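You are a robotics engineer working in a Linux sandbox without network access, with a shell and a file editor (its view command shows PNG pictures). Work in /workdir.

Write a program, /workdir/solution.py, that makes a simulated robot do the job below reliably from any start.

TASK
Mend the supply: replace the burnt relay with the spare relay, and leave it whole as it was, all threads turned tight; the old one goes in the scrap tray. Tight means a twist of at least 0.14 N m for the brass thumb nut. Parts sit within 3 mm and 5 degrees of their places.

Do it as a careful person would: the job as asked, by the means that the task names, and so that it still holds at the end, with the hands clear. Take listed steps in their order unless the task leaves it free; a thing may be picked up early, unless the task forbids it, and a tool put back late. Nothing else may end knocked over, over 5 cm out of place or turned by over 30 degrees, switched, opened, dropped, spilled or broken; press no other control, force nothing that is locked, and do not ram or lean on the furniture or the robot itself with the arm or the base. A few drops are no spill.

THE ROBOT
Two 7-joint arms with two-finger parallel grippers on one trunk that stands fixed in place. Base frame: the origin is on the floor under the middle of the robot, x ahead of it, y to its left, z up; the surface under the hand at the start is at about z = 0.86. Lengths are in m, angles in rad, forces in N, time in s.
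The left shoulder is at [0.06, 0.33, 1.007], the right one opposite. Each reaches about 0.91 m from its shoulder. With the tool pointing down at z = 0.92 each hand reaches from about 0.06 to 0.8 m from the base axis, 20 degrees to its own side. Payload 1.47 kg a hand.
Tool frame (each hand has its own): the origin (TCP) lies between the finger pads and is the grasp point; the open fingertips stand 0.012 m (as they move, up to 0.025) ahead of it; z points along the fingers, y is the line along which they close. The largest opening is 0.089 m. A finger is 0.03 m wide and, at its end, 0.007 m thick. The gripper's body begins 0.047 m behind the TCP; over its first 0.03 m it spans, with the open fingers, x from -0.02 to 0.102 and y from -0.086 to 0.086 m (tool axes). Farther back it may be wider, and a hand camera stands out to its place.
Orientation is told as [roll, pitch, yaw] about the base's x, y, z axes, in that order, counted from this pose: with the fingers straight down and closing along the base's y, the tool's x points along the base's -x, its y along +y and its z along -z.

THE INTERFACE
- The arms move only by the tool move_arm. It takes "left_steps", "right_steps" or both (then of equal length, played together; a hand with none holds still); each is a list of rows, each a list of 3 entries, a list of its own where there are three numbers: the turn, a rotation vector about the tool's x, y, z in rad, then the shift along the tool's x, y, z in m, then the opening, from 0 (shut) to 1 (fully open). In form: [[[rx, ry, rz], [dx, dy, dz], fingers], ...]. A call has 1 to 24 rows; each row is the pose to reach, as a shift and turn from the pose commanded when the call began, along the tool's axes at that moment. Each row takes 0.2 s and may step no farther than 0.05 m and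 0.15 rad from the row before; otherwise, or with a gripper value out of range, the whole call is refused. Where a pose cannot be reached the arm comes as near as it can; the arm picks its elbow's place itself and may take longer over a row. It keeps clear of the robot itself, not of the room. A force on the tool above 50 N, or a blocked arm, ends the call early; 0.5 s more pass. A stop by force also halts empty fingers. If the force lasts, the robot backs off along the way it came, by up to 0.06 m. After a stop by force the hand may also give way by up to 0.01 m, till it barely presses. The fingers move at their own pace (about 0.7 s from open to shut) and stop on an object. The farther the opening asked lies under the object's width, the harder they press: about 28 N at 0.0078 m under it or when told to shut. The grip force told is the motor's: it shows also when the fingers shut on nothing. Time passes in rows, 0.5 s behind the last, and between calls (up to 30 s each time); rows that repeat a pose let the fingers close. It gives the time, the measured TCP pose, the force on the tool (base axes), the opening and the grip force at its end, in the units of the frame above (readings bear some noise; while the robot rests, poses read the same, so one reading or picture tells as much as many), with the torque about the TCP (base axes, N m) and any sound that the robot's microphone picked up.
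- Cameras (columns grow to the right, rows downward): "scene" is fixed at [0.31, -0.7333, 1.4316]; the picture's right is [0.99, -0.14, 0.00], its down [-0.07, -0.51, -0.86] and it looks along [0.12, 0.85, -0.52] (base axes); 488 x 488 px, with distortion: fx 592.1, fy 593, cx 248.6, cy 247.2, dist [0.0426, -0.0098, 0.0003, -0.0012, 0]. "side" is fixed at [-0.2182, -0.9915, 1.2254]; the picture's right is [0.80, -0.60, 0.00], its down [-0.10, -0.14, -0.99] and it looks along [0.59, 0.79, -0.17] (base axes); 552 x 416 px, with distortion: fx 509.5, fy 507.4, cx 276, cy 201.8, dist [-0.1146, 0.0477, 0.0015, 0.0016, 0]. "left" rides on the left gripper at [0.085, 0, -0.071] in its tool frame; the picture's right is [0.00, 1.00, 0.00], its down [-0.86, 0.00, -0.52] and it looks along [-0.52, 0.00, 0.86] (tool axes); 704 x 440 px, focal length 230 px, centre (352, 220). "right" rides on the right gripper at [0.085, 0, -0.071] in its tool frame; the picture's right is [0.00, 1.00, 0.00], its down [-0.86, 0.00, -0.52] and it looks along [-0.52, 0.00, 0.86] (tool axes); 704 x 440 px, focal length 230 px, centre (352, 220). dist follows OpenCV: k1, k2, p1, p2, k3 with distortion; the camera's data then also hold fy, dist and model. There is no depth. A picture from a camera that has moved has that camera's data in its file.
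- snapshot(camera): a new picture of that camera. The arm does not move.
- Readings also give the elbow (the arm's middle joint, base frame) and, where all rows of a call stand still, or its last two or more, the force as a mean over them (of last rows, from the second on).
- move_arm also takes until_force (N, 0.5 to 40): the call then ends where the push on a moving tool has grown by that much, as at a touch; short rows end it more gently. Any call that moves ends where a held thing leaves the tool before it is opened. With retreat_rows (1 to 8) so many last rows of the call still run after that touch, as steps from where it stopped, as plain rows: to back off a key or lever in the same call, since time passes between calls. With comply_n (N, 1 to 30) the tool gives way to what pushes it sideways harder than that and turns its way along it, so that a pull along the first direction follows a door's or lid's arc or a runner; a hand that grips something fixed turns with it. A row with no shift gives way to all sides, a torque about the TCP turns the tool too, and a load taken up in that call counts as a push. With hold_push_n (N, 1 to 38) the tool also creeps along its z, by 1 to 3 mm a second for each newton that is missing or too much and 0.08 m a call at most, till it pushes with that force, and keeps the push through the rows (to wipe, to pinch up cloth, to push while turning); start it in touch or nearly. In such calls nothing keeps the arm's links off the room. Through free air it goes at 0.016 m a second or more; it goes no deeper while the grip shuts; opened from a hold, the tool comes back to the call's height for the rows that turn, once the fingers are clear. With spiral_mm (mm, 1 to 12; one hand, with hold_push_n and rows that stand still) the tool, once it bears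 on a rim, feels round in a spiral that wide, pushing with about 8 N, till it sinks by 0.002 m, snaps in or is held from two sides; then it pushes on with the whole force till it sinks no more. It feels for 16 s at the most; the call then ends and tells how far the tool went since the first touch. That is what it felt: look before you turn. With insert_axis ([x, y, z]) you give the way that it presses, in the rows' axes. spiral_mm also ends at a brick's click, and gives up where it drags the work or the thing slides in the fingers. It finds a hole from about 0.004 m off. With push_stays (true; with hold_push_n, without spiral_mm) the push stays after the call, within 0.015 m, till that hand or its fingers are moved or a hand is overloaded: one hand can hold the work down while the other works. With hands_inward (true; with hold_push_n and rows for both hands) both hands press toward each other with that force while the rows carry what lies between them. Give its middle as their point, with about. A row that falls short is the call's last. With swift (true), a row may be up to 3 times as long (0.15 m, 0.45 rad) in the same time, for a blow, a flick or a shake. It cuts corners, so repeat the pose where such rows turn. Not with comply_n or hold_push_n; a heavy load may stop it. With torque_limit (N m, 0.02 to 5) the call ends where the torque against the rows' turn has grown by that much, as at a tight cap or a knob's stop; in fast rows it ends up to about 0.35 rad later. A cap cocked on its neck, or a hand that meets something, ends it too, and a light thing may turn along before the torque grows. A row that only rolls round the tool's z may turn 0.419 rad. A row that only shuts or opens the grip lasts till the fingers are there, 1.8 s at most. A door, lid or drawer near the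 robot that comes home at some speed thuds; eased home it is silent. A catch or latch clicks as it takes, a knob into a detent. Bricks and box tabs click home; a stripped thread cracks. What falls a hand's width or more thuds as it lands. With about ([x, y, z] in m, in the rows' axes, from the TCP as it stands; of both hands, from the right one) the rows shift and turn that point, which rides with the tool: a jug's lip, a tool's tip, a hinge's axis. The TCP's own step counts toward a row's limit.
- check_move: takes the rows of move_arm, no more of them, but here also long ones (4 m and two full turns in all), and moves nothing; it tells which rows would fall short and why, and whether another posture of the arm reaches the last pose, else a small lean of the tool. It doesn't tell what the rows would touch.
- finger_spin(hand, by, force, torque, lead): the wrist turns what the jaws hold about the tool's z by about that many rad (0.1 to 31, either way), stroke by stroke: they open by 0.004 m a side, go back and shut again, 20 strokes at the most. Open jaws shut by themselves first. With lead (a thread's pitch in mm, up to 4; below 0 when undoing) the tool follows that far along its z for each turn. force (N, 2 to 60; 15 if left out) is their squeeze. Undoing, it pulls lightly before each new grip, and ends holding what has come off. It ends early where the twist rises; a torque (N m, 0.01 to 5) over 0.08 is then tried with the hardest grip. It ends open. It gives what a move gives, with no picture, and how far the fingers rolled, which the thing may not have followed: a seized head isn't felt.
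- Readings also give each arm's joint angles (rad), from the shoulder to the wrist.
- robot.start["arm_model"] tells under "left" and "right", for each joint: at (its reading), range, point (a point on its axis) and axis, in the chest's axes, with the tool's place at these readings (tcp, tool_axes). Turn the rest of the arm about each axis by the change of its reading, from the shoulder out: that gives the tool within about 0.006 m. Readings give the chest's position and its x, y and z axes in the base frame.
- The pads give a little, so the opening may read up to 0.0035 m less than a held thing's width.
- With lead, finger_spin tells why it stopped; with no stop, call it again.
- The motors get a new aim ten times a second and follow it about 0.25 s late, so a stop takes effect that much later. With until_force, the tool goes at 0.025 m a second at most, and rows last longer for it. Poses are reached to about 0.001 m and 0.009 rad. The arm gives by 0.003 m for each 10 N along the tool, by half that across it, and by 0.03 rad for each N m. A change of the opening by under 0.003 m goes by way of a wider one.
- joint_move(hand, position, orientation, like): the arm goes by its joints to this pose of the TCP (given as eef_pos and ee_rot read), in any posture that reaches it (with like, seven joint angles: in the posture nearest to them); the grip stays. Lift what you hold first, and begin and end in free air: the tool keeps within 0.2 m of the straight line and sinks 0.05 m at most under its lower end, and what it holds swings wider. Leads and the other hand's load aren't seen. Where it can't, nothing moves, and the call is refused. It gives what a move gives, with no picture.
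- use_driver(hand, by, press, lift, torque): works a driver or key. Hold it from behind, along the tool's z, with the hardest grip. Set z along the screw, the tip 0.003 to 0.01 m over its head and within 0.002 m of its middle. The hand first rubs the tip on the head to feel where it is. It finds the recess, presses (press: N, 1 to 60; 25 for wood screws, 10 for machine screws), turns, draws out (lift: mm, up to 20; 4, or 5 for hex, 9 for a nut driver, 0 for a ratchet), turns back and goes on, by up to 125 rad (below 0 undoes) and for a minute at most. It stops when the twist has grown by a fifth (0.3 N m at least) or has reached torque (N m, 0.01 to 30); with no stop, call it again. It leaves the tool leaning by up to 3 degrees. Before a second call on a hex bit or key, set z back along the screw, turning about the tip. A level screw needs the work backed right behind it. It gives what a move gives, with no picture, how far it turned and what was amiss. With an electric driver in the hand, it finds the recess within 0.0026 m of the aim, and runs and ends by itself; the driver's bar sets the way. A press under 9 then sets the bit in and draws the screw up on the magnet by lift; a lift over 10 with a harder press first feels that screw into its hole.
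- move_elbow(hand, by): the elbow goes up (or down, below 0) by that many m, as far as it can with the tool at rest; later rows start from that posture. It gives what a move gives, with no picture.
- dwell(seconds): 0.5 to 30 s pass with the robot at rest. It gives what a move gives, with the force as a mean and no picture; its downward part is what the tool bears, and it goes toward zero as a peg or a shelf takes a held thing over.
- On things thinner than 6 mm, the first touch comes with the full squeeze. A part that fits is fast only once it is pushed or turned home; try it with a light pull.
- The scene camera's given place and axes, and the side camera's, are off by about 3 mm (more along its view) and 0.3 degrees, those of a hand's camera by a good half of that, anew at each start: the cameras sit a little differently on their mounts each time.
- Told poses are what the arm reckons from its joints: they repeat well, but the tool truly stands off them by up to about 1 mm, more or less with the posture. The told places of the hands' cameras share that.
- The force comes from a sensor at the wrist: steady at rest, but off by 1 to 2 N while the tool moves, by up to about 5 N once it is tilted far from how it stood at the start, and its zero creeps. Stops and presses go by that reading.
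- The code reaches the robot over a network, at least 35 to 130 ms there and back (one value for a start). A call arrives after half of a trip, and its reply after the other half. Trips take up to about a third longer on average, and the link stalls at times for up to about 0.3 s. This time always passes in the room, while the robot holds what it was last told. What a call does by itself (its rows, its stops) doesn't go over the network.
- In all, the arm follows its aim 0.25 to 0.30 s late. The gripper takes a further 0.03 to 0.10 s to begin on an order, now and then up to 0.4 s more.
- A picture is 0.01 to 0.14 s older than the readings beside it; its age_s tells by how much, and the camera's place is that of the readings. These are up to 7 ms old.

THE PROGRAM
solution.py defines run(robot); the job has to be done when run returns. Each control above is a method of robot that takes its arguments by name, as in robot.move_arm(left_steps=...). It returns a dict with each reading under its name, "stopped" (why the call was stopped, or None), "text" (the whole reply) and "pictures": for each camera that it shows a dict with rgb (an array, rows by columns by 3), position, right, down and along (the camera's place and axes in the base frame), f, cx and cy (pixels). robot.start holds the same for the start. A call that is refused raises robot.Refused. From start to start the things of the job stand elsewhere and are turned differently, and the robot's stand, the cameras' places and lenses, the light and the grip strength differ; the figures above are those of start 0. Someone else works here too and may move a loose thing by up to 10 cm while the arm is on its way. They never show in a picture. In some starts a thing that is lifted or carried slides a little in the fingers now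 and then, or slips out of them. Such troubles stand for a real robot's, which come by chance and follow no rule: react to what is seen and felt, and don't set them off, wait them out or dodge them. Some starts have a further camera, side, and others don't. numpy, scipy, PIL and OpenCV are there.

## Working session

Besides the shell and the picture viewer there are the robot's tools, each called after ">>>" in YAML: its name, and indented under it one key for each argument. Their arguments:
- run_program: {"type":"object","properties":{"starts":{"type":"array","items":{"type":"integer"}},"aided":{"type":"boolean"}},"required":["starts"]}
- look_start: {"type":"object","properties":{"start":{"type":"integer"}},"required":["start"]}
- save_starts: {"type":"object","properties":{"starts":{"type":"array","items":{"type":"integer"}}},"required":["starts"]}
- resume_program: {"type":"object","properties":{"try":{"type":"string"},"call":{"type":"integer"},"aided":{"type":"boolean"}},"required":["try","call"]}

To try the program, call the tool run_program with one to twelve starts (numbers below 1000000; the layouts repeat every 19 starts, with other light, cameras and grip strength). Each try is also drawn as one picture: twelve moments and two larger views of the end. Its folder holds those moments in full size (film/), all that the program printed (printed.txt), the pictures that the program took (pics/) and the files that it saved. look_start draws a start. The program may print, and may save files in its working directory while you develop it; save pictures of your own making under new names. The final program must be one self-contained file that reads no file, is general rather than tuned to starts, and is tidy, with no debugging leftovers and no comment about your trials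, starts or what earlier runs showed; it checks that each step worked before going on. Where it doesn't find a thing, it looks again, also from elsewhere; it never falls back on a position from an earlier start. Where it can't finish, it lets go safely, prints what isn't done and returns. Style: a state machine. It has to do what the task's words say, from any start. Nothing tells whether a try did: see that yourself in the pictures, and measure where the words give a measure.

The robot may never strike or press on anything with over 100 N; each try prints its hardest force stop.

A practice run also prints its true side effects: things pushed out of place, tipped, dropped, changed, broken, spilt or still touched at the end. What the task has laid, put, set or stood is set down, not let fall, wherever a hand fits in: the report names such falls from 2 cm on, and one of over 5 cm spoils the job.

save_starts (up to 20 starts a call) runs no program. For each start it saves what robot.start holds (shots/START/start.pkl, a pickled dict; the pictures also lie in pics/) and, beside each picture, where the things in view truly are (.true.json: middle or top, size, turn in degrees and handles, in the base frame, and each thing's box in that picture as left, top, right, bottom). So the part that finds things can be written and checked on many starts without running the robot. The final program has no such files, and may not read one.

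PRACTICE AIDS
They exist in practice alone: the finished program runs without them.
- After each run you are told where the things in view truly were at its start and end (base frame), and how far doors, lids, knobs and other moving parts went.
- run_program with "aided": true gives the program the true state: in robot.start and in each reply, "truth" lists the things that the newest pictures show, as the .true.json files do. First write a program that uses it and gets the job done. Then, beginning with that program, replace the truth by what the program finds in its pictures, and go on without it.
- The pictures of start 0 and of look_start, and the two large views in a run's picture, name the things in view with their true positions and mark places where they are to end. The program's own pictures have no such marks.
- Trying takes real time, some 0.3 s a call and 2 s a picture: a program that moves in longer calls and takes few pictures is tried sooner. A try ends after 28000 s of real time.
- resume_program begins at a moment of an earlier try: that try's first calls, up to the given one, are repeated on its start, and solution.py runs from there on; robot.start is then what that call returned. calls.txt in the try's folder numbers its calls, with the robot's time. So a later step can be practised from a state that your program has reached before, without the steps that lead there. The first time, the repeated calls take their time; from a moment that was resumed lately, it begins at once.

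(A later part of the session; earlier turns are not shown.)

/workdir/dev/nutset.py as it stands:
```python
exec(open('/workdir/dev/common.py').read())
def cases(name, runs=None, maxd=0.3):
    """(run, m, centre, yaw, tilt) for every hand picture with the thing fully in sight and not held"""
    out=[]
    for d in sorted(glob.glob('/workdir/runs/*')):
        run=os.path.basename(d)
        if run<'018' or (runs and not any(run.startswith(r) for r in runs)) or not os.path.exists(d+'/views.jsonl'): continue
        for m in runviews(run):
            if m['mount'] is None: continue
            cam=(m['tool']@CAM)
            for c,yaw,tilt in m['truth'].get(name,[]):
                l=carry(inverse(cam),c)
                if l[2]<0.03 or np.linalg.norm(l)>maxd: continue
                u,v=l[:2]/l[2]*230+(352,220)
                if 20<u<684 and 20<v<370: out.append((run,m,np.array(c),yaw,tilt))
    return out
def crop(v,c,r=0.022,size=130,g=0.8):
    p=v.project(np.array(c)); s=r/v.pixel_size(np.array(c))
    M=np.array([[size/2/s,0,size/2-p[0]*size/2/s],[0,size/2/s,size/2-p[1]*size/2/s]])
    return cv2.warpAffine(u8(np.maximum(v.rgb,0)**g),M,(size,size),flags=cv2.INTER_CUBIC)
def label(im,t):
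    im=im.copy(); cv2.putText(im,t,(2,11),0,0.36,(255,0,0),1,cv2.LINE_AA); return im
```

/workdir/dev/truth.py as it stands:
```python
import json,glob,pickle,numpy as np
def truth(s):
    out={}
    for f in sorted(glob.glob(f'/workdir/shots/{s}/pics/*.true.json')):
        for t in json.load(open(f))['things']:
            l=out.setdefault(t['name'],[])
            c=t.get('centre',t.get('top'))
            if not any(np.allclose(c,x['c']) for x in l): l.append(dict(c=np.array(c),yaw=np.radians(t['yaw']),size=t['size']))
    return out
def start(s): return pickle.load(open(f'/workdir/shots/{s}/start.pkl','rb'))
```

```bash
cd /workdir && cat src/h_job.py; cat dev/wrap.py; cat dev/drop.sh
```

```text
# -------------------------------------------------------------------- the job

END_TWIST = 2.6             # of the wrist, at either end of a stroke at a nut
NUT_GAP = 0.034             # the opening with which the fingers pass round a nut
THREAD_START = 0.005        # how high a nut sits over its seat before its thread takes
TIGHT = 0.14                # N m
HALF_TURN = level(0, 0, 0, math.pi)


class State(Enum):
    SURVEY = auto()
    RECOVER = auto()
    UNDO_NUT = auto()
    PARK_NUT = auto()
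    LIFT_COVER = auto()
    PARK_COVER = auto()
    FIND_SOCKET = auto()
    PULL_RELAY = auto()
    SCRAP_RELAY = auto()
    TURN_UP = auto()
    PLUG_SPARE = auto()
    FIT_COVER = auto()
    START_NUT = auto()
    TIGHTEN_NUT = auto()
    INSPECT = auto()
    DONE = auto()


class Job(Workbench):
    """The state machine.  Each state is a method that works on one part.

    The next state follows from what is known of the parts, so that the job goes on
    from the right step when one of them has slipped or has been moved.
    """

    MOST_VISITS = 16        # to one state
    MOST_SETBACKS = {State.RECOVER: 2}      # in a row; 5 in the other states

    def __init__(self, robot):
        super().__init__(robot)
        self.first_views = [arm.view(robot.start["pictures"][arm.name]) for arm in self.arms]
        self.first_views.append(View(robot.start["pictures"]["scene"]))
        self.socket_found = self.inspected = False

    def run(self):
        visits, setbacks = Counter(), Counter()
        while True:
            state, part = self.next_state()
            visits[state] += 1
            if (state is State.DONE or visits[state] > self.MOST_VISITS
                    or setbacks[state] >= self.MOST_SETBACKS.get(state, 5)):
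                break
            try:
                getattr(self, state.name.lower())(part)
                setbacks[state] = 0
            except Setback as setback:
                setbacks[state] += 1
                print(f"{state.name}: {setback}.")
        self.finish()

    def next_state(self):
        """The state to enter, and the part that it works on."""
        if self.cover_place is None:
            return State.SURVEY, None
        for part in self.parts:
            if part.status is Status.LOST:
                return State.RECOVER, part
        nuts = sorted(self.nuts, key=lambda nut: (
            nut.status is not Status.HELD, self.nearest_arm(self.seat_of(nut)[:2, 3]) is not self.active))
        if self.spare.status is not Status.FITTED:
            return self.opening_state(nuts)
        return self.closing_state(nuts)

    def opening_state(self, nuts):
        for nut in nuts:
            if self.in_the_way(nut):
                return State.PARK_NUT, nut
        for nut in nuts:
            if nut.status is Status.FITTED:
                return State.UNDO_NUT, nut
        if self.closed:
            return State.LIFT_COVER, self.cover
        if self.in_the_way(self.cover):
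            return State.PARK_COVER, self.cover
        if not self.socket_found:
            return State.FIND_SOCKET, None
        if self.burnt.status is Status.FITTED:
            return State.PULL_RELAY, self.burnt
        if self.burnt.status is not Status.SCRAPPED:
            return State.SCRAP_RELAY, self.burnt
        return (State.TURN_UP if self.turner(self.spare) else State.PLUG_SPARE), self.spare

    def closing_state(self, nuts):
        if not self.closed:
            return State.FIT_COVER, self.cover
        for nut in nuts:
            if nut.status is Status.FITTED and not nut.tight:
                return State.TIGHTEN_NUT, nut
        for nut in nuts:
            if nut.status is not Status.FITTED:
                return (State.TURN_UP if self.turner(nut) else State.START_NUT), nut
        if self.burnt.status is not Status.SCRAPPED:
            return State.SCRAP_RELAY, self.burnt
        return (State.DONE if self.inspected else State.INSPECT), None

    def in_the_way(self, part):
        """Whether a part that has been taken off is still to be put aside."""
        if part.status is not Status.LOOSE:
            return part.status is Status.HELD
        if self.closed and gap_to(self.cover_place, COVER, part.centre) < 0.045:
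            return True
        points = carry(part.pose, part.kind.shape.corners)
        return part.bottom > BENCH + 0.012 or gap_to(self.supply, CASE, points).min() < 0.005

    def turner(self, part):
        """The arm that can turn up a part from where it lies, if there is one."""
        if part.status is Status.LOOSE and part.quarters:
            return next((arm for arm in self.arms if self.can_turn(part, arm, part.pose)), None)
        return None

    # The states.

    def survey(self, _):
        views = self.first_views
        self.find_supply(views)
        for part in (self.tray, self.spare):
            self.find_standing(part, views)
        for view in views:
            self.add_to_map(view)
        arm, grasp = self.choose_grasp(self.cover, [self.cover.pose])
        self.look_at_supply(self.engage(arm))
        self.cover_place = self.free_place(self.cover, arm, grasp, arm)

    def recover(self, part):
        """Find a lost part, and see whether it has fallen onto its seat or into the tray."""
        part.pose, part.status, part.just_found = self.locate(part), Status.LOOSE, True
        off = inverse(self.seat_of(part)) @ part.pose
        square = part in self.nuts or abs(wrap(yaw_of(off), math.pi)) < 0.05
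        if (square and off[2, 2] > 0.98 and math.hypot(*off[:2, 3]) < 0.003
                and -0.004 < off[2, 3] < part.SEAT_PLAY):
            part.pose, part.status = self.seat_of(part), Status.FITTED
            if part in self.nuts:
                part.rise, part.tight = np.clip(off[2, 3], 0.0, THREAD_START), False
        elif part is self.burnt and self.in_tray(part):
            part.status = Status.SCRAPPED

    def undo_nut(self, nut):
        arm = self.round_nut(nut)
        nut.tight = False
        for _ in range(16):
            slack = arm.push
            self.stroke(arm, nut, -1, 0.0)
            if nut.rise > 0.9 * THREAD_START:
                arm.rise(0.003)
                if slack - arm.push < 2.0:
                    break
                arm.rise(-0.003)
            self.wind_back(arm, -1)
        else:
            raise Setback("the nut does not come off")
        arm.take(nut, level(*arm.tool[:2, 3], nut.pose[2, 3] + THREAD_START + 0.003, yaw_of(arm.tool)))
        arm.rise(0.012, 0.003)

    def park_nut(self, nut):
        arm = self.holder(nut) or self.grip(nut, [nut.pose])
        self.put_aside(arm, self.nearest_arm(self.seat_of(nut)[:2, 3]))

    def lift_cover(self, cover):
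        arm = self.grip(cover, [self.cover_place, self.cover_place @ HALF_TURN])
        arm.rise(0.018, 0.003)

    def park_cover(self, cover):
        arm = self.holder(cover) or self.grip(cover, [self.cover_place, self.cover_place @ HALF_TURN])
        self.put_aside(arm, arm)

    def find_socket(self, _):
        """Turn the supply's frame so that x points to the green board, which has the socket."""
        arm = self.engage(self.nearest_arm(self.supply[:2, 3]))
        above = min((self.supply @ level(0, 0, 0.18, side * math.pi / 2) @ DOWN for side in (-1, 1)),
                    key=lambda tool: tool[0, 0] + 9 * (abs(arm.twist(tool)) > FULL_TWIST))
        arm.travel(arm.within_reach(above @ pose((-0.04, 0, 0))))
        view = self.look_at_supply(arm)
        board = Grid((0.012, -0.03), (0.07, 0.04), 0.003).points.reshape(-1, 2)
        green = []
        for side in (1, -1):
            points = np.column_stack([board * side, np.full(len(board), 0.007)])
            green.append(is_green(sample(view.rgb, view.project(carry(self.supply, points)))).mean())
        if max(green) < 0.05 + 2 * min(green):
            raise Setback("the board with the socket is not to be seen")
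        if green[1] > green[0]:
            self.supply = self.supply @ HALF_TURN
            self.nuts[0].seat, self.nuts[1].seat = self.nuts[1].seat, self.nuts[0].seat
        self.place_supply(self.supply)
        self.socket_found = True

    def pull_relay(self, relay):
        arm = self.grip(relay, self.places_in_tray(relay))
        arm.rise(0.03, 0.002)

    def scrap_relay(self, relay):
        arm, place = self.fetch(relay, self.places_in_tray(relay))
        if arm:
            arm.hover(place @ arm.grasp)
            before = self.tray.pose
            self.look_at(self.tray, arm)
            self.land(arm, shifted(place, *(self.tray.pose - before)[:2, 3]))
            self.check_tray(arm)

    def turn_up(self, part):
        """Give a part that is tipped over a quarter turn toward standing upright."""
        arm = self.engage(self.turner(part))
        grasp, turned = part.tipping(arm.azimuth(pose(part.centre)))
        arm.set_fingers(part.width(grasp) + FINGER_ROOM)
        arm.hover(part.pose @ grasp)
        self.close_on(arm, part, grasp)
        arm.rise(0.035)
        arm.move(shifted(turned @ arm.grasp, z=0.035))
        self.land(arm, turned)
        part.status = Status.LOST

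    def plug_spare(self, spare):
        arm, goal = self.fetch(spare, [self.seat_of(spare), self.seat_of(spare) @ HALF_TURN])
        if not arm:
            return
        way_round = inverse(self.seat_of(spare)) @ goal
        self.over_case(arm, goal @ arm.grasp)
        self.look_at_supply(arm)
        seated = self.seat_of(spare) @ way_round @ arm.grasp
        arm.move(at_height(seated, HOVER + 0.01))
        self.descend(arm, shifted(seated, z=0.019))
        arm.ease_to(shifted(seated, z=0.014))
        arm.feel_down(0.016)
        if not arm.feel_round(28.0, 4.0) or arm.tool[2, 3] - seated[2, 3] > PINS:
            arm.rise(0.02, 0.002)
            self.start_afresh(arm, "the spare relay did not go into its socket")
        self.let_go(arm, Status.FITTED)
        self.over_case(arm, arm.tool)
        if self.height_over_seat(spare, self.look_at_supply(arm)) > 0.0025:
            spare.status = Status.LOST
            raise Setback("the spare relay is not seen to be home")

    def fit_cover(self, cover):
        arm, goal = self.fetch(cover, [self.seat_of(cover), self.seat_of(cover) @ HALF_TURN])
        if not arm:
            return
        way_round = inverse(self.seat_of(cover)) @ goal
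        above = at_height(goal @ arm.grasp, HOVER + 0.035)
        beside = min((above @ pose((0, side * 0.17, 0)) for side in (-1, 1)),
                     key=lambda tool: tool[0, 3] + 9 * (abs(arm.twist(tool)) > FULL_TWIST))
        arm.travel(arm.within_reach(beside))
        self.look_at_supply(arm)
        arm.hover(self.seat_of(cover) @ way_round @ arm.grasp)
        self.look_at_load(arm)
        seated = self.seat_of(cover) @ way_round @ arm.grasp
        self.descend(arm, shifted(seated, z=0.022))
        arm.ease_to(shifted(seated, z=0.016))
        arm.feel_down(0.02)
        if arm.tool[2, 3] - seated[2, 3] > 0.002:
            arm.feel_round(5.0, 3.0)
        if arm.tool[2, 3] - seated[2, 3] > 0.002:
            arm.rise(0.018, 0.003)
            self.start_afresh(arm, "the cover did not go over the studs")
        self.let_go(arm, Status.FITTED)
        self.look_at_supply(arm)

    def start_nut(self, nut):
        arm = self.nearest_arm(self.seat_of(nut)[:2, 3])
        over = self.over_stud(arm, nut)
        goals = [levelled(over, self.seat_of(nut)[2, 3]) @ level(0, 0, 0, turn)
                 for turn in np.arange(16) * math.pi / 8]
        arm, _ = self.fetch(nut, goals)
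        if not arm:
            return
        arm.hover(self.over_stud(arm, nut))
        self.look_at_supply(arm)
        seated = level(*self.seat_of(nut)[:3, 3], yaw_of(arm.held)) @ arm.grasp
        self.descend(arm, shifted(seated, z=0.021))
        arm.ease_to(shifted(seated, z=0.016))
        arm.feel_down(0.02)
        if not arm.feel_round(4.0, 3.0) or abs(arm.tool[2, 3] - seated[2, 3] - THREAD_START) > 0.006:
            arm.rise(0.018, 0.003)
            self.start_afresh(arm, "the nut did not go onto its stud")
        arm.unload(Status.FITTED)
        nut.pose, nut.rise = self.seat_of(nut), THREAD_START
        self.stroke(arm, nut, 1, 0.0)
        arm.set_fingers(NUT_GAP)

    def tighten_nut(self, nut):
        arm = self.round_nut(nut)
        stops = 0
        for _ in range(11):
            self.wind_back(arm, 1)
            stopped = self.stroke(arm, nut, 1, 2 * NUT_RADIUS - 0.0035, torque_limit=0.08)
            stops = stops + 1 if stopped else 0
            if stops == 2:
                break
        self.wind_back(arm, 0)
        arm.call("finger_spin", hand=arm.name, by=4.0, lead=1000 * PITCH, torque=0.24)
        borne = self.twist_borne(arm)
        arm.hover(self.over_stud(arm, nut))
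        height = min(nut.rise, self.height_over_seat(nut, self.look_at_supply(arm)))
        if height > 0.0025 or borne < TIGHT + 0.01:
            nut.status = Status.LOST
            raise Setback(f"the nut bears {borne:.2f} N m, {1000 * height:.1f} mm over its seat")
        print(f"A nut is on its seat and bears a twist of {borne:.2f} N m.")
        nut.tight = True

    def inspect(self, _):
        """See that the burnt relay is still in the tray."""
        arm = self.engage(self.looking_arm(self.tray.pose[:2, 3]))
        arm.hover(arm.with_twist(self.tray.pose[:3, 3], np.sign(arm.shoulder[1]) * END_TWIST))
        self.look_at(self.tray, arm)
        self.check_tray(arm)
        self.inspected = True

    def finish(self):
        """Put down what is held, take the hands away, and tell what is not done."""
        for arm in self.arms:
            with suppress(Setback):
                if arm.load:
                    self.put_aside(arm, arm)
        for arm in sorted(self.arms, key=lambda arm: arm is not self.active):
            with suppress(Setback):
                if arm.load:
                    arm.feel_down(arm.tool[2, 3] - BENCH)
                    arm.unload(Status.LOST)
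                arm.set_fingers(max(arm.opening, arm.width + 0.006))
                arm.park()
        steps = {"the burnt relay is not in the scrap tray": self.burnt.status is Status.SCRAPPED,
                 "the spare relay is not plugged in": self.spare.status is Status.FITTED,
                 "the cover is not on": self.closed,
                 "a thumb nut is not tight": all(nut.tight for nut in self.nuts)}
        undone = [words for words, done in steps.items() if not done]
        print(f"Not done: {'; '.join(undone)}." if undone else "The supply is mended.")

    # What the states have in common.

    def over_stud(self, arm, nut):
        """The hand's pose above a nut's seat, with the camera over the cover to see its slots."""
        seat = self.seat_of(nut)
        outward = seat[:2, 3] - self.supply[:2, 3]
        tool = level(*seat[:2, 3], HOVER, math.atan2(outward[1], outward[0])) @ DOWN
        return arm.with_twist(tool[:3, 3], np.clip(arm.twist(tool), -END_TWIST, END_TWIST))

    def round_nut(self, nut):
        """Bring the open fingers round a nut that is on its stud."""
        arm = self.engage(self.nearest_arm(nut.pose[:2, 3]))
        if arm.strain(self.over_stud(arm, nut)) == math.inf:
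            raise Setback("a nut is out of reach")
        arm.set_fingers(NUT_GAP)
        arm.travel(self.over_stud(arm, nut))
        self.look_at_supply(arm)
        grip = nut.pose[2, 3] + nut.GRIP + np.clip(nut.rise, 0.0005, THREAD_START)
        target = at_height(self.over_stud(arm, nut), grip)
        self.descend(arm, shifted(target, z=0.005))
        arm.ease_to(target)
        return arm

    def stroke(self, arm, nut, way, opening, **options):
        """Turn a nut as far as the wrist goes: clockwise if way is 1, back if it is -1."""
        arm.set_fingers(opening)
        if not max(opening + 0.001, 2 * NUT_RADIUS - 0.004) < arm.width < 2 * NUT_RADIUS + 0.002:
            arm.set_fingers(NUT_GAP)
            nut.status = Status.LOST
            raise Setback("the fingers did not close on the nut")
        before = arm.twist(arm.tool)
        angle = before + way * END_TWIST
        stopped = arm.roll(angle, PITCH * angle / (2 * math.pi), **options)["stopped"]
        nut.rise += PITCH * (arm.twist(arm.tool) - before) / (2 * math.pi)
        return stopped

    def wind_back(self, arm, way):
        arm.set_fingers(NUT_GAP)
        arm.roll(arm.twist(arm.tool) - way * END_TWIST)

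    def twist_borne(self, arm):
        """Turn on a nut in small steps, and return the greatest twist that it stands against."""
        arm.rest()
        zero, borne = arm.twisting, 0.0
        arm.set_fingers(0.0)
        for _ in range(12):
            arm.roll(0.04)
            borne = max(borne, arm.twisting - zero)
            if borne > TIGHT + 0.05:
                break
        arm.set_fingers(NUT_GAP)
        return borne

    def height_over_seat(self, part, view):
        fit = part.kind.near(view, part.pose, 0.0, 0.0, (0.0005, 0.0005, 0.01, 1e-6, 1e-6, 0.02))
        return fit.pose[2, 3] - part.pose[2, 3] if fit else math.inf

    def places_in_tray(self, part):
        lies = [part.kind.shape.lie(part.quarters, k * math.pi / 2) for k in range(4)]
        return [level(*self.tray.pose[:2, 3], BENCH + TRAY_FLOOR, k * math.pi / 4) @ lie
                for k in range(8) for lie in lies]

    def in_tray(self, part):
        inside = gap_to(self.tray.pose, np.subtract(TRAY, 0.02), part.centre) == 0
        return inside and part.bottom < BENCH + TRAY_FLOOR + 0.004

    def check_tray(self, arm):
        """See whether something lies in the tray; if not, the burnt relay is lost."""
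        view = arm.look()
        floor = Grid((-0.045, -0.032), (0.046, 0.033), 0.002).points.reshape(-1, 2)
        pixels = view.project(carry(self.tray.pose, np.column_stack([floor, np.full(len(floor), 0.02)])))
        filled = view.sees(pixels) & ~is_red(sample(view.rgb, pixels))
        self.burnt.status = Status.SCRAPPED if filled.sum() > 60 else Status.LOST
        if self.burnt.status is Status.LOST:
            raise Setback("the burnt relay is not in the tray")


def run(robot):
    Job(robot).run()


# ===== development wrapper (not part of the final program) =====
import sys as _sys, json as _json, traceback as _tb, time as _time, pickle as _pickle
_LOG = None
def _log(*a):
    print(*a, file=_LOG, flush=True)
def _sh(T): return f"[{T[0,3]:.4f} {T[1,3]:.4f} {T[2,3]:.4f} yaw {math.degrees(yaw_of(T)):.2f} tilt {math.degrees(tilt_of(T)):.2f}]"
class _Proxy:
    def __init__(s, robot):
        s.r = robot; s.start = robot.start; s.Refused = robot.Refused; s.truth = {}; s.n = 0; s.pics = 0; s.clock = 0; s.job = None; s.part = None; s.after = None
        s.note(robot.start)
    def note(s, r):
        seen = {}
        for t in r.get('truth') or []:
            seen.setdefault(t['name'], []).append(t)
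        for name, ts in seen.items():
            if name in ('scrap', 'supply leaflet', 'black tool tray'): continue
            now = [(t['centre'], t['yaw'], t['tilt']) for t in ts]
            s.truth[name] = now
    def __getattr__(s, name):
        f = getattr(s.r, name)
        def call(**k):
            try: r = f(**k)
            except s.Refused as e:
                _log('   REFUSED', name, e); raise
            s.n += 1; s.clock = r.get('clock', s.clock); s.note(r)
            h = k.get('hand') or ('left' if 'left_steps' in k or k.get('camera') == 'left' else 'right')
            opt = {a: b for a, b in k.items() if a not in ('left_steps', 'right_steps', 'hand', 'like', 'position', 'orientation')}
            if name == 'move_arm':
                last = k[h + '_steps'][-1]; opt['n'] = len(k[h + '_steps']); opt['rz'] = round(last[0][2], 3); opt['d'] = [round(1000 * x, 1) for x in last[1]]; opt['o'] = round(last[2] * 88.8, 1)
            if name == 'snapshot':
                s.pics += 1
                _log(f"  {s.n} t={s.clock} SNAP#{s.pics} {k['camera']} truth", {a[:11]: b for a, b in s.truth.items() if any(t['name'] == a for t in r.get('truth') or [])})
            elif name != 'dwell':
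                _log(f"  {s.n} t={r['clock']} {name[:5]} {h[0]} {opt} p={r[h+'_eef_pos']} r={r[h+'_ee_rot']} F={r[h+'_ft_force']} M={r[h+'_moment']} w={r[h+'_gripper_width']} g={r[h+'_gripper_force']}" + (f" el={r['left_elbow'][1]}" if h == 'left' else ''))
            for ln in ([] if name == 'snapshot' else r['text'].split('\n')):
                if ln.strip() and not any(ln.startswith(x) for x in ('clock', 'left_', 'right_', 'chest', 'left joints', 'right joints', 'stops so far')): _log('      >', ln[:260])
            if s.clock > 1900: _log('STOPPED BY DEV LIMIT'); raise _Stop
            return s.after(name, k, r) if s.after else r
        return call
def _trace(cls, name, fmt):
    f = getattr(cls, name)
    def g(*a, **k):
        r = f(*a, **k); _log('    ' + fmt(r, *a, **k)); return r
    setattr(cls, name, g)
_KN = {id(v): k for k, v in list(globals().items()) if isinstance(v, Kind)}
_run = run
_RESUME = None
class _Pk(_pickle.Pickler):
    def persistent_id(s, o):
        if isinstance(o, Kind): return 'g:' + _KN[id(o)]
        if isinstance(o, _Proxy): return 'robot'
        if isinstance(o, View): return 'none'
        if isinstance(o, type) and globals().get(o.__name__) is o and o.__module__ == Job.__module__: return 'g:' + o.__name__
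        if isinstance(o, Status): return 's:' + o.name
def _load(blob, proxy):
    import io, base64, zlib
    class U(_pickle.Unpickler):
        def persistent_load(s, i): return proxy if i == 'robot' else None if i == 'none' else Status[i[2:]] if i[0] == 's' else globals()[i[2:]]
    return U(io.BytesIO(zlib.decompress(base64.b64decode(blob)))).load()
def _dump(job, proxy):
    import io, base64, zlib
    f = io.BytesIO(); d = dict(job.__dict__)
    for a in job.arms:
        for k in ('pictures', 'arm_model', 'truth'): a.readings.pop(k, None)
    _Pk(f).dump((d, None, proxy.n, proxy.truth))
    open(f'state_{proxy.n}.txt', 'wb').write(base64.b64encode(zlib.compress(f.getvalue())))
class _Stop(BaseException): pass
_HOOKS = []
def run(robot):
    global _LOG, print
    _LOG = open('log.txt', 'w'); proxy = _Proxy(robot); meta = open('views.jsonl', 'w')
    _print = print
    def print(*a, file=None, **k):
        _print(*a, file=_LOG, flush=True)
        if file is None: _print(f"t={proxy.clock}", *a)
    _near = Kind.near; depth = [0]
    def near(self, view, where, *a, **k):
        fit = _near(self, view, where, *a, **k)
        if not depth[0]: _log('    near', _KN[id(self)], 'from', _sh(where), '->', f"{_sh(fit.pose)} s={fit.support:.2f} n={fit.seen:.0f} d={1000*fit.doubt:.2f}" if fit else 'NONE')
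        return fit
    Kind.near = near
    _any = Kind.anywhere
    def anywhere(self, view, *a):
        depth[0] += 1
        try: return _any(self, view, *a)
        finally: depth[0] -= 1
    Kind.anywhere = anywhere
    _look = Arm.look
    def look(self):
        v = _look(self)
        meta.write(_json.dumps(dict(pic=proxy.pics, call=proxy.n, hand=self.name, width=self.width, tool=self.tool.tolist(), mount=None if self.mount is None else self.mount.tolist(), load=self.load and self.load.name, grasp=None if self.grasp is None else self.grasp.tolist(), truth=proxy.truth, state=proxy.state, part=proxy.part and proxy.part.name, supply=None if proxy.job.supply is None else proxy.job.supply.tolist())) + '\n'); meta.flush()
        return v
    Arm.look = look
    _trace(Workbench, 'search', lambda r, s, name, *a, **k: f"search {name} -> {_sh(r)}")
    _trace(Workbench, 'locate', lambda r, s, part, *a, **k: f"locate {part.name} -> {_sh(r)} centre {np.round(carry(r, part.kind.shape.centre), 4)} axis {np.round(r[:3, 2], 2)}")
    _trace(Workbench, 'examine', lambda r, s, part, spot: f"examine {part.name} {np.round(spot, 3)} -> " + ('NONE' if r is None else _sh(r)))
    _trace(Kind, 'lying_at', lambda r, s, *a: 'lying_at ' + ('NONE' if r is None else f's={r.support:.2f} n={r.seen:.0f}'))
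    _trace(Workbench, 'free_place', lambda r, s, part, *a: f"free_place {part.name} -> {_sh(r)}")
    _trace(Workbench, 'choose_grasp', lambda r, s, part, *a: f"grasp {part.name} {r[0].name} {_sh(r[1])} clear {1000 * s.clearance(part, part.pose @ r[1], part.width(r[1])):.1f}")
    _trace(Workbench, 'look_at_load', lambda r, s, arm, *a: f"load in tool {_sh(inverse(arm.grasp))}")
    _trace(Workbench, 'calibrate', lambda r, s, arm: f"mount {arm.name} {np.round(arm.mount[:3,3]*1000,2)} {np.round(turn_of(arm.mount)*1000,1)}")
    for hook in _HOOKS: hook(proxy)
    for st in State:
        if hasattr(Job, st.name.lower()):
            def mk(f, st):
                def g(self, part):
                    proxy.state = st.name; proxy.job = self; proxy.part = part; _log(f"=== {st.name} {part and part.name} t={proxy.clock} call {proxy.n}"); _dump(self, proxy); return f(self, part)
                return g
            setattr(Job, st.name.lower(), mk(getattr(Job, st.name.lower()), st))
    if hasattr(Job, 'height_over_seat'): _trace(Job, 'height_over_seat', lambda r, s, part, *a: f"height {part.name} {1000 * r:.2f}")
    try:
        if _RESUME:
            d, name, proxy.n, proxy.truth = _load(_RESUME, proxy); job = Job.__new__(Job); job.__dict__.update(d); proxy.clock = robot.start.get('clock', 0)
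            job.run()
        else: _run(proxy)
    except _Stop: pass
    except Exception:
        _log(_tb.format_exc()); _print(_tb.format_exc()[-150:])
    _log('END', proxy.clock, proxy.truth)
    if proxy.job is not None: cv2.imwrite('map.png', (np.clip(proxy.job.map.votes, 0, 5) * 50).astype(np.uint8)[::-1, ::-1])
#!/bin/bash
# drop.sh SEED STATE...   (env RES="TRY CALL")
cd /workdir; s=$1; shift
(cat dev/h_drop.py; echo "_SEED = $s; _DROPS = '$*'.split()") > /tmp/hook.py
HOOK=/tmp/hook.py ./build.sh $RES
```

```bash
cd /workdir && cat dev/h_drop.py; cat dev/lg.sh; cat dev/common.py; cat dev/t_lie.py; cat runs/029_start29/printed.txt; grep -n "===" runs/029_start29/log.txt
```

```text
# forced drops: open the fingers by surprise some calls after a part has been lifted
def _hook(proxy):
    rng = np.random.default_rng(int(abs(proxy.start['left_eef_pos'][1]) * 1e4) + int(abs(proxy.start['right_eef_pos'][0]) * 1e4) + _SEED)
    todo = list(_DROPS); wait = {}
    _call = Arm.call
    def call(self, control, **k):
        part = self.load
        key = part and next((d for d in todo if d == proxy.state), None)
        if key and control in ('move_arm', 'joint_move') and self.tool[2, 3] > 0.965 and 'hold_push_n' not in k:
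            if key not in wait: wait[key] = rng.integers(0, 3)
            wait[key] -= 1
            if wait[key] < 0 or 'until_force' in k:
                todo.remove(key); wait.pop(key)
                h = self.name; o = (self.width + 0.008) / FULL_OPENING
                if control == 'joint_move':
                    d = self.tool[:3, :3].T @ (np.array(k['position']) - self.tool[:3, 3]) * rng.uniform(0, 1)
                    self.readings.update(self.robot.move_arm(**{h + '_steps': [[[0, 0, 0], (d * i / 5).tolist(), 0] for i in range(1, 6)]}))
                self.robot.move_arm(**{h + '_steps': [[[0, 0, 0], [0, 0, 0], o]]})
                self.readings.update(self.robot.move_arm(**{h + '_steps': [[[0, 0, 0], [0, 0, 0], 0]]}))
                _log('### DROP', key, _sh(self.held))
                return _call(self, 'dwell', seconds=0.5)
        return _call(self, control, **k)
    Arm.call = call
    _rec = Job.recover
    def recover(self, part):
        try: _rec(self, part)
        finally:
            name = [n for n in proxy.truth if part.name.split()[0] in n and 'case' not in n][0]
            c = min(proxy.truth[name], key=lambda t: math.dist(t[0], part.centre))
            print(f"  ->{part.status.name[:4]} tilt {math.degrees(math.acos(min(1, max(-1, part.pose[2, 2])))):.0f}/{c[2]} z{c[0][2]} err {1000 * math.dist(c[0], part.centre):.0f}")
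    Job.recover = recover
_HOOKS.append(_hook)
#!/bin/bash
# lg.sh run from to
sed -n "$2,$3p" /workdir/runs/$1/log.txt | sed -e 's/stopped in row \([0-9]*\) ([a-z]* hand): the force on the tool changed.*/touch row \1/' -e "s/'bench suppl': [^)]*)[^)]*)\], //" -e "s/ M=\[[-0-9.]*, [-0-9.]*, / Mz=[/" -e "s/'//g" -e 's/ el=.*//' | cut -c1-${4:-230}
import glob,json,pickle,sys,os,time
for _f in sorted(glob.glob('/workdir/src/[a-d]_*.py')): exec(compile(open(_f).read(),_f,'exec'))
sys.path.insert(0,'/workdir/dev')
from truth import truth,start
CAM=np.eye(4); CAM[:3,:3]=np.array([[0,1,0],[-0.8561,0,-0.5168],[-0.5168,0,0.8561]]).T; CAM[:3,3]=(0.0851,0,-0.071)
def loadpic(f):
    d=json.load(open(f.replace('.png','.json')))
    p={k:(np.array(v) if isinstance(v,list) else v) for k,v in d.items()}
    p['rgb']=cv2.imread(f)[...,::-1].copy(); return p
def mkview(p,opening=None,mount=None):
    if opening is None: return View(p)
    v=View(p); return View(p,mount,opening,v.told@inverse(CAM))
def fview(f,opening=0.0888,mount=None):
    if not f.startswith('/'): f='/workdir/runs/'+f
    return mkview(loadpic(f),opening if ('left' in f or 'right' in f) else None,mount)
def sviews(s):
    st=start(s); return {k:mkview(p,0.0888 if k in HANDS else None) for k,p in st['pictures'].items()}
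def u8(rgb,g=170): return np.clip(rgb*g,0,255).astype(np.uint8)
def tile(ims,cols,out='/workdir/v/a.png'):
    h=max(i.shape[0] for i in ims); w=max(i.shape[1] for i in ims); rows=(len(ims)+cols-1)//cols
    W=np.zeros((h*rows,w*cols,3),np.uint8)
    for k,i in enumerate(ims): W[h*(k//cols):h*(k//cols)+i.shape[0],w*(k%cols):w*(k%cols)+i.shape[1]]=i
    cv2.imwrite(out,W[...,::-1])
def draw(v,shape,where,scale=3,margin=25,g=0.7):
    pts,pix,nor,ton,w=shape.outline(v,where)
    allp=v.project(carry(where,shape.edges.point)); H,W=v.clear.shape
    l,t=np.clip(allp.min(0)-margin,0,[W-10,H-10]).astype(int); r,b=np.clip(allp.max(0)+margin,[l+10,t+10],[W,H]).astype(int)
    im=cv2.resize(u8(np.maximum(v.rgb[t:b,l:r],0)**g),None,fx=scale,fy=scale,interpolation=cv2.INTER_CUBIC)
    _,found,_,_,trust,off=shape.match(v,where,2.5)
    for p,f,tr,o in zip(pix,found,trust,off):
        q=((p-(l,t)+0.5)*scale-0.5); cv2.circle(im,tuple(np.round(q*8).astype(int)),9,(0,255,0) if tr>0.5 and abs(o)<1 else (255,0,0),-1,cv2.LINE_AA,3)
    return im
def show(T): return f"{T[0,3]:.4f} {T[1,3]:.4f} {T[2,3]:.4f} yaw {np.degrees(yaw_of(T)):.2f} tilt {np.degrees(tilt_of(T)):.2f}"
def runviews(run):
    out=[]; d='/workdir/runs/'+run
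    fs=sorted([f for f in glob.glob(d+'/pics/*.png') if '/000_' not in f],key=lambda f:int(os.path.basename(f).split('_')[0]))
    for ln in open(d+'/views.jsonl'):
        m=json.loads(ln)
        if m['pic']>len(fs): break
        f=fs[m['pic']-1]
        m['file']=f
        for k in ('tool','mount','grasp','supply'): m[k]=None if m.get(k) is None else np.array(m[k])
        out.append(m)
    return out
def mview(m): return View(loadpic(m['file']),m['mount'],m['width'],m['tool'])
exec(open('/workdir/dev/nutset.py').read())
for _f in sorted(glob.glob('/workdir/src/[e-f]_*.py')): exec(compile(open(_f).read(),_f,'exec'))
KINDS={'nut':(A_NUT,'brass thumb nut'),'bur':(THE_BURNT,'burnt relay'),'spa':(THE_SPARE,'spare relay'),'cov':(THE_HANDLE,'supply cover')}
def sets(runs,tags):
    for d in sorted(glob.glob('/workdir/runs/*')):
        run=os.path.basename(d)
        if not any(run.startswith(r) for r in runs): continue
        ms=runviews(run)
        for ln in open(d+'/log.txt'):
            if not ln.startswith('### LIES'): continue
            tag=ln.split()[2]; c=eval(ln.split(None,3)[3])
            if tag[:3] not in tags: continue
            drop=[m for m in ms if m['state']=='DROP '+tag]; close=[m for m in ms if m['state']=='CLOSE '+tag]
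            if len(close)<3: continue
            close=[m for m in close if m['mount'] is not None][:4 if run>'022' else 3]
            S=levelled(close[-1]['supply'],BENCH)
            things=[(S,CASE_BLOCKS)]+([(shifted(S,z=CASE[2]),Cover().blocks)] if tag[:3]=='nut' else [])
            yield run,tag,c,[mview(m) for m in drop],[mview(m).among(things) for m in close]
if __name__=='__main__':
    ims=[]
    for run,tag,c,drop,close in sets(sys.argv[1].split(','),sys.argv[2].split(',')):
        kind=KINDS[tag[:3]][0]; t0=time.time(); sp=kind.spots(drop); c0=np.array(c[0])
        ds=[round(1000*math.dist(p,c0)) for p in sp]
        spot=min(sp,key=lambda p:math.dist(p,c0)) if sp and min(ds)<25 else c0+0.003
        d2=[round(1000*math.dist(p,c0)) for p in kind.spots(close)]
        sup=kind.support; kind.support=0; f=kind.lying_at(close,spot); kind.support=sup
        if f is None: print(run,tag,c,'NONE'); continue
        cen=carry(f.pose,kind.shape.centre); tilt=math.degrees(math.acos(f.pose[2,2]))
        print(f"{run[1:3]}_{run[9:]:3}{tag:6} true tilt {c[2]:3} z {c0[2]} spots {ds[:4]} {d2[:3]} -> tilt {tilt:.0f} err {np.round(1000*(cen-c0),1)} bottom {kind.shape.bottom(f.pose):.4f} s={f.support:.2f} n={f.seen:.0f} {time.time()-t0:.1f}s")
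        ims+=[label(cv2.resize(draw(v,kind.shape,f.pose,4,8),(170,170)),f"{run[9:]} {tag}") for v in close]
    tile(ims[:54],9 if len(close)==3 else 8)
t=242.1 PARK_COVER: the cover slipped out of the fingers.
t=264.4   ->FITT tilt 0/0 z0.935 err 8
t=475.4 FIT_COVER: the cover slipped out of the fingers.
t=494.0   ->LOOS tilt 0/0 z0.871 err 8
t=616.9 START_NUT: the nut did not go onto its stud.
t=639.0   ->LOOS tilt 0/0 z0.866 err 2
t=797.7 A nut is on its seat and bears a twist of 0.23 N m.
t=865.4 START_NUT: the nut did not go onto its stud.
t=882.5   ->LOOS tilt 0/0 z0.866 err 2
t=957.0 START_NUT: the nut did not go onto its stud.
t=974.1   ->LOOS tilt 0/0 z0.866 err 2
t=1129.5 A nut is on its seat and bears a twist of 0.23 N m.
t=1149.3 The supply is mended.
1:=== SURVEY None t=0 call 0
22:=== UNDO_NUT nut t=29.6 call 18
64:=== PARK_NUT nut t=107.1 call 59
76:=== UNDO_NUT nut t=121.5 call 68
124:=== PARK_NUT nut t=206.9 call 115
136:=== LIFT_COVER cover t=222.4 call 124
150:=== PARK_COVER cover t=236.0 call 136
157:=== RECOVER cover t=242.1 call 141
177:=== LIFT_COVER cover t=264.4 call 162
190:=== PARK_COVER cover t=307.0 call 173
206:=== FIND_SOCKET None t=325.3 call 185
212:=== PULL_RELAY burnt relay t=334.0 call 190
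244:=== SCRAP_RELAY burnt relay t=376.1 call 222
256:=== PLUG_SPARE spare relay t=392.1 call 233
298:=== FIT_COVER cover t=446.0 call 267
322:=== RECOVER cover t=475.4 call 288
339:=== FIT_COVER cover t=494.0 call 305
377:=== START_NUT nut t=551.9 call 339
419:=== RECOVER nut t=616.9 call 374
436:=== START_NUT nut t=639.0 call 391
469:=== TIGHTEN_NUT nut t=691.3 call 419
534:=== START_NUT nut t=797.7 call 476
577:=== RECOVER nut t=865.4 call 512
594:=== START_NUT nut t=882.5 call 529
638:=== RECOVER nut t=957.0 call 566
655:=== START_NUT nut t=974.1 call 583
687:=== TIGHTEN_NUT nut t=1026.3 call 610
749:=== INSPECT None t=1129.5 call 664
```

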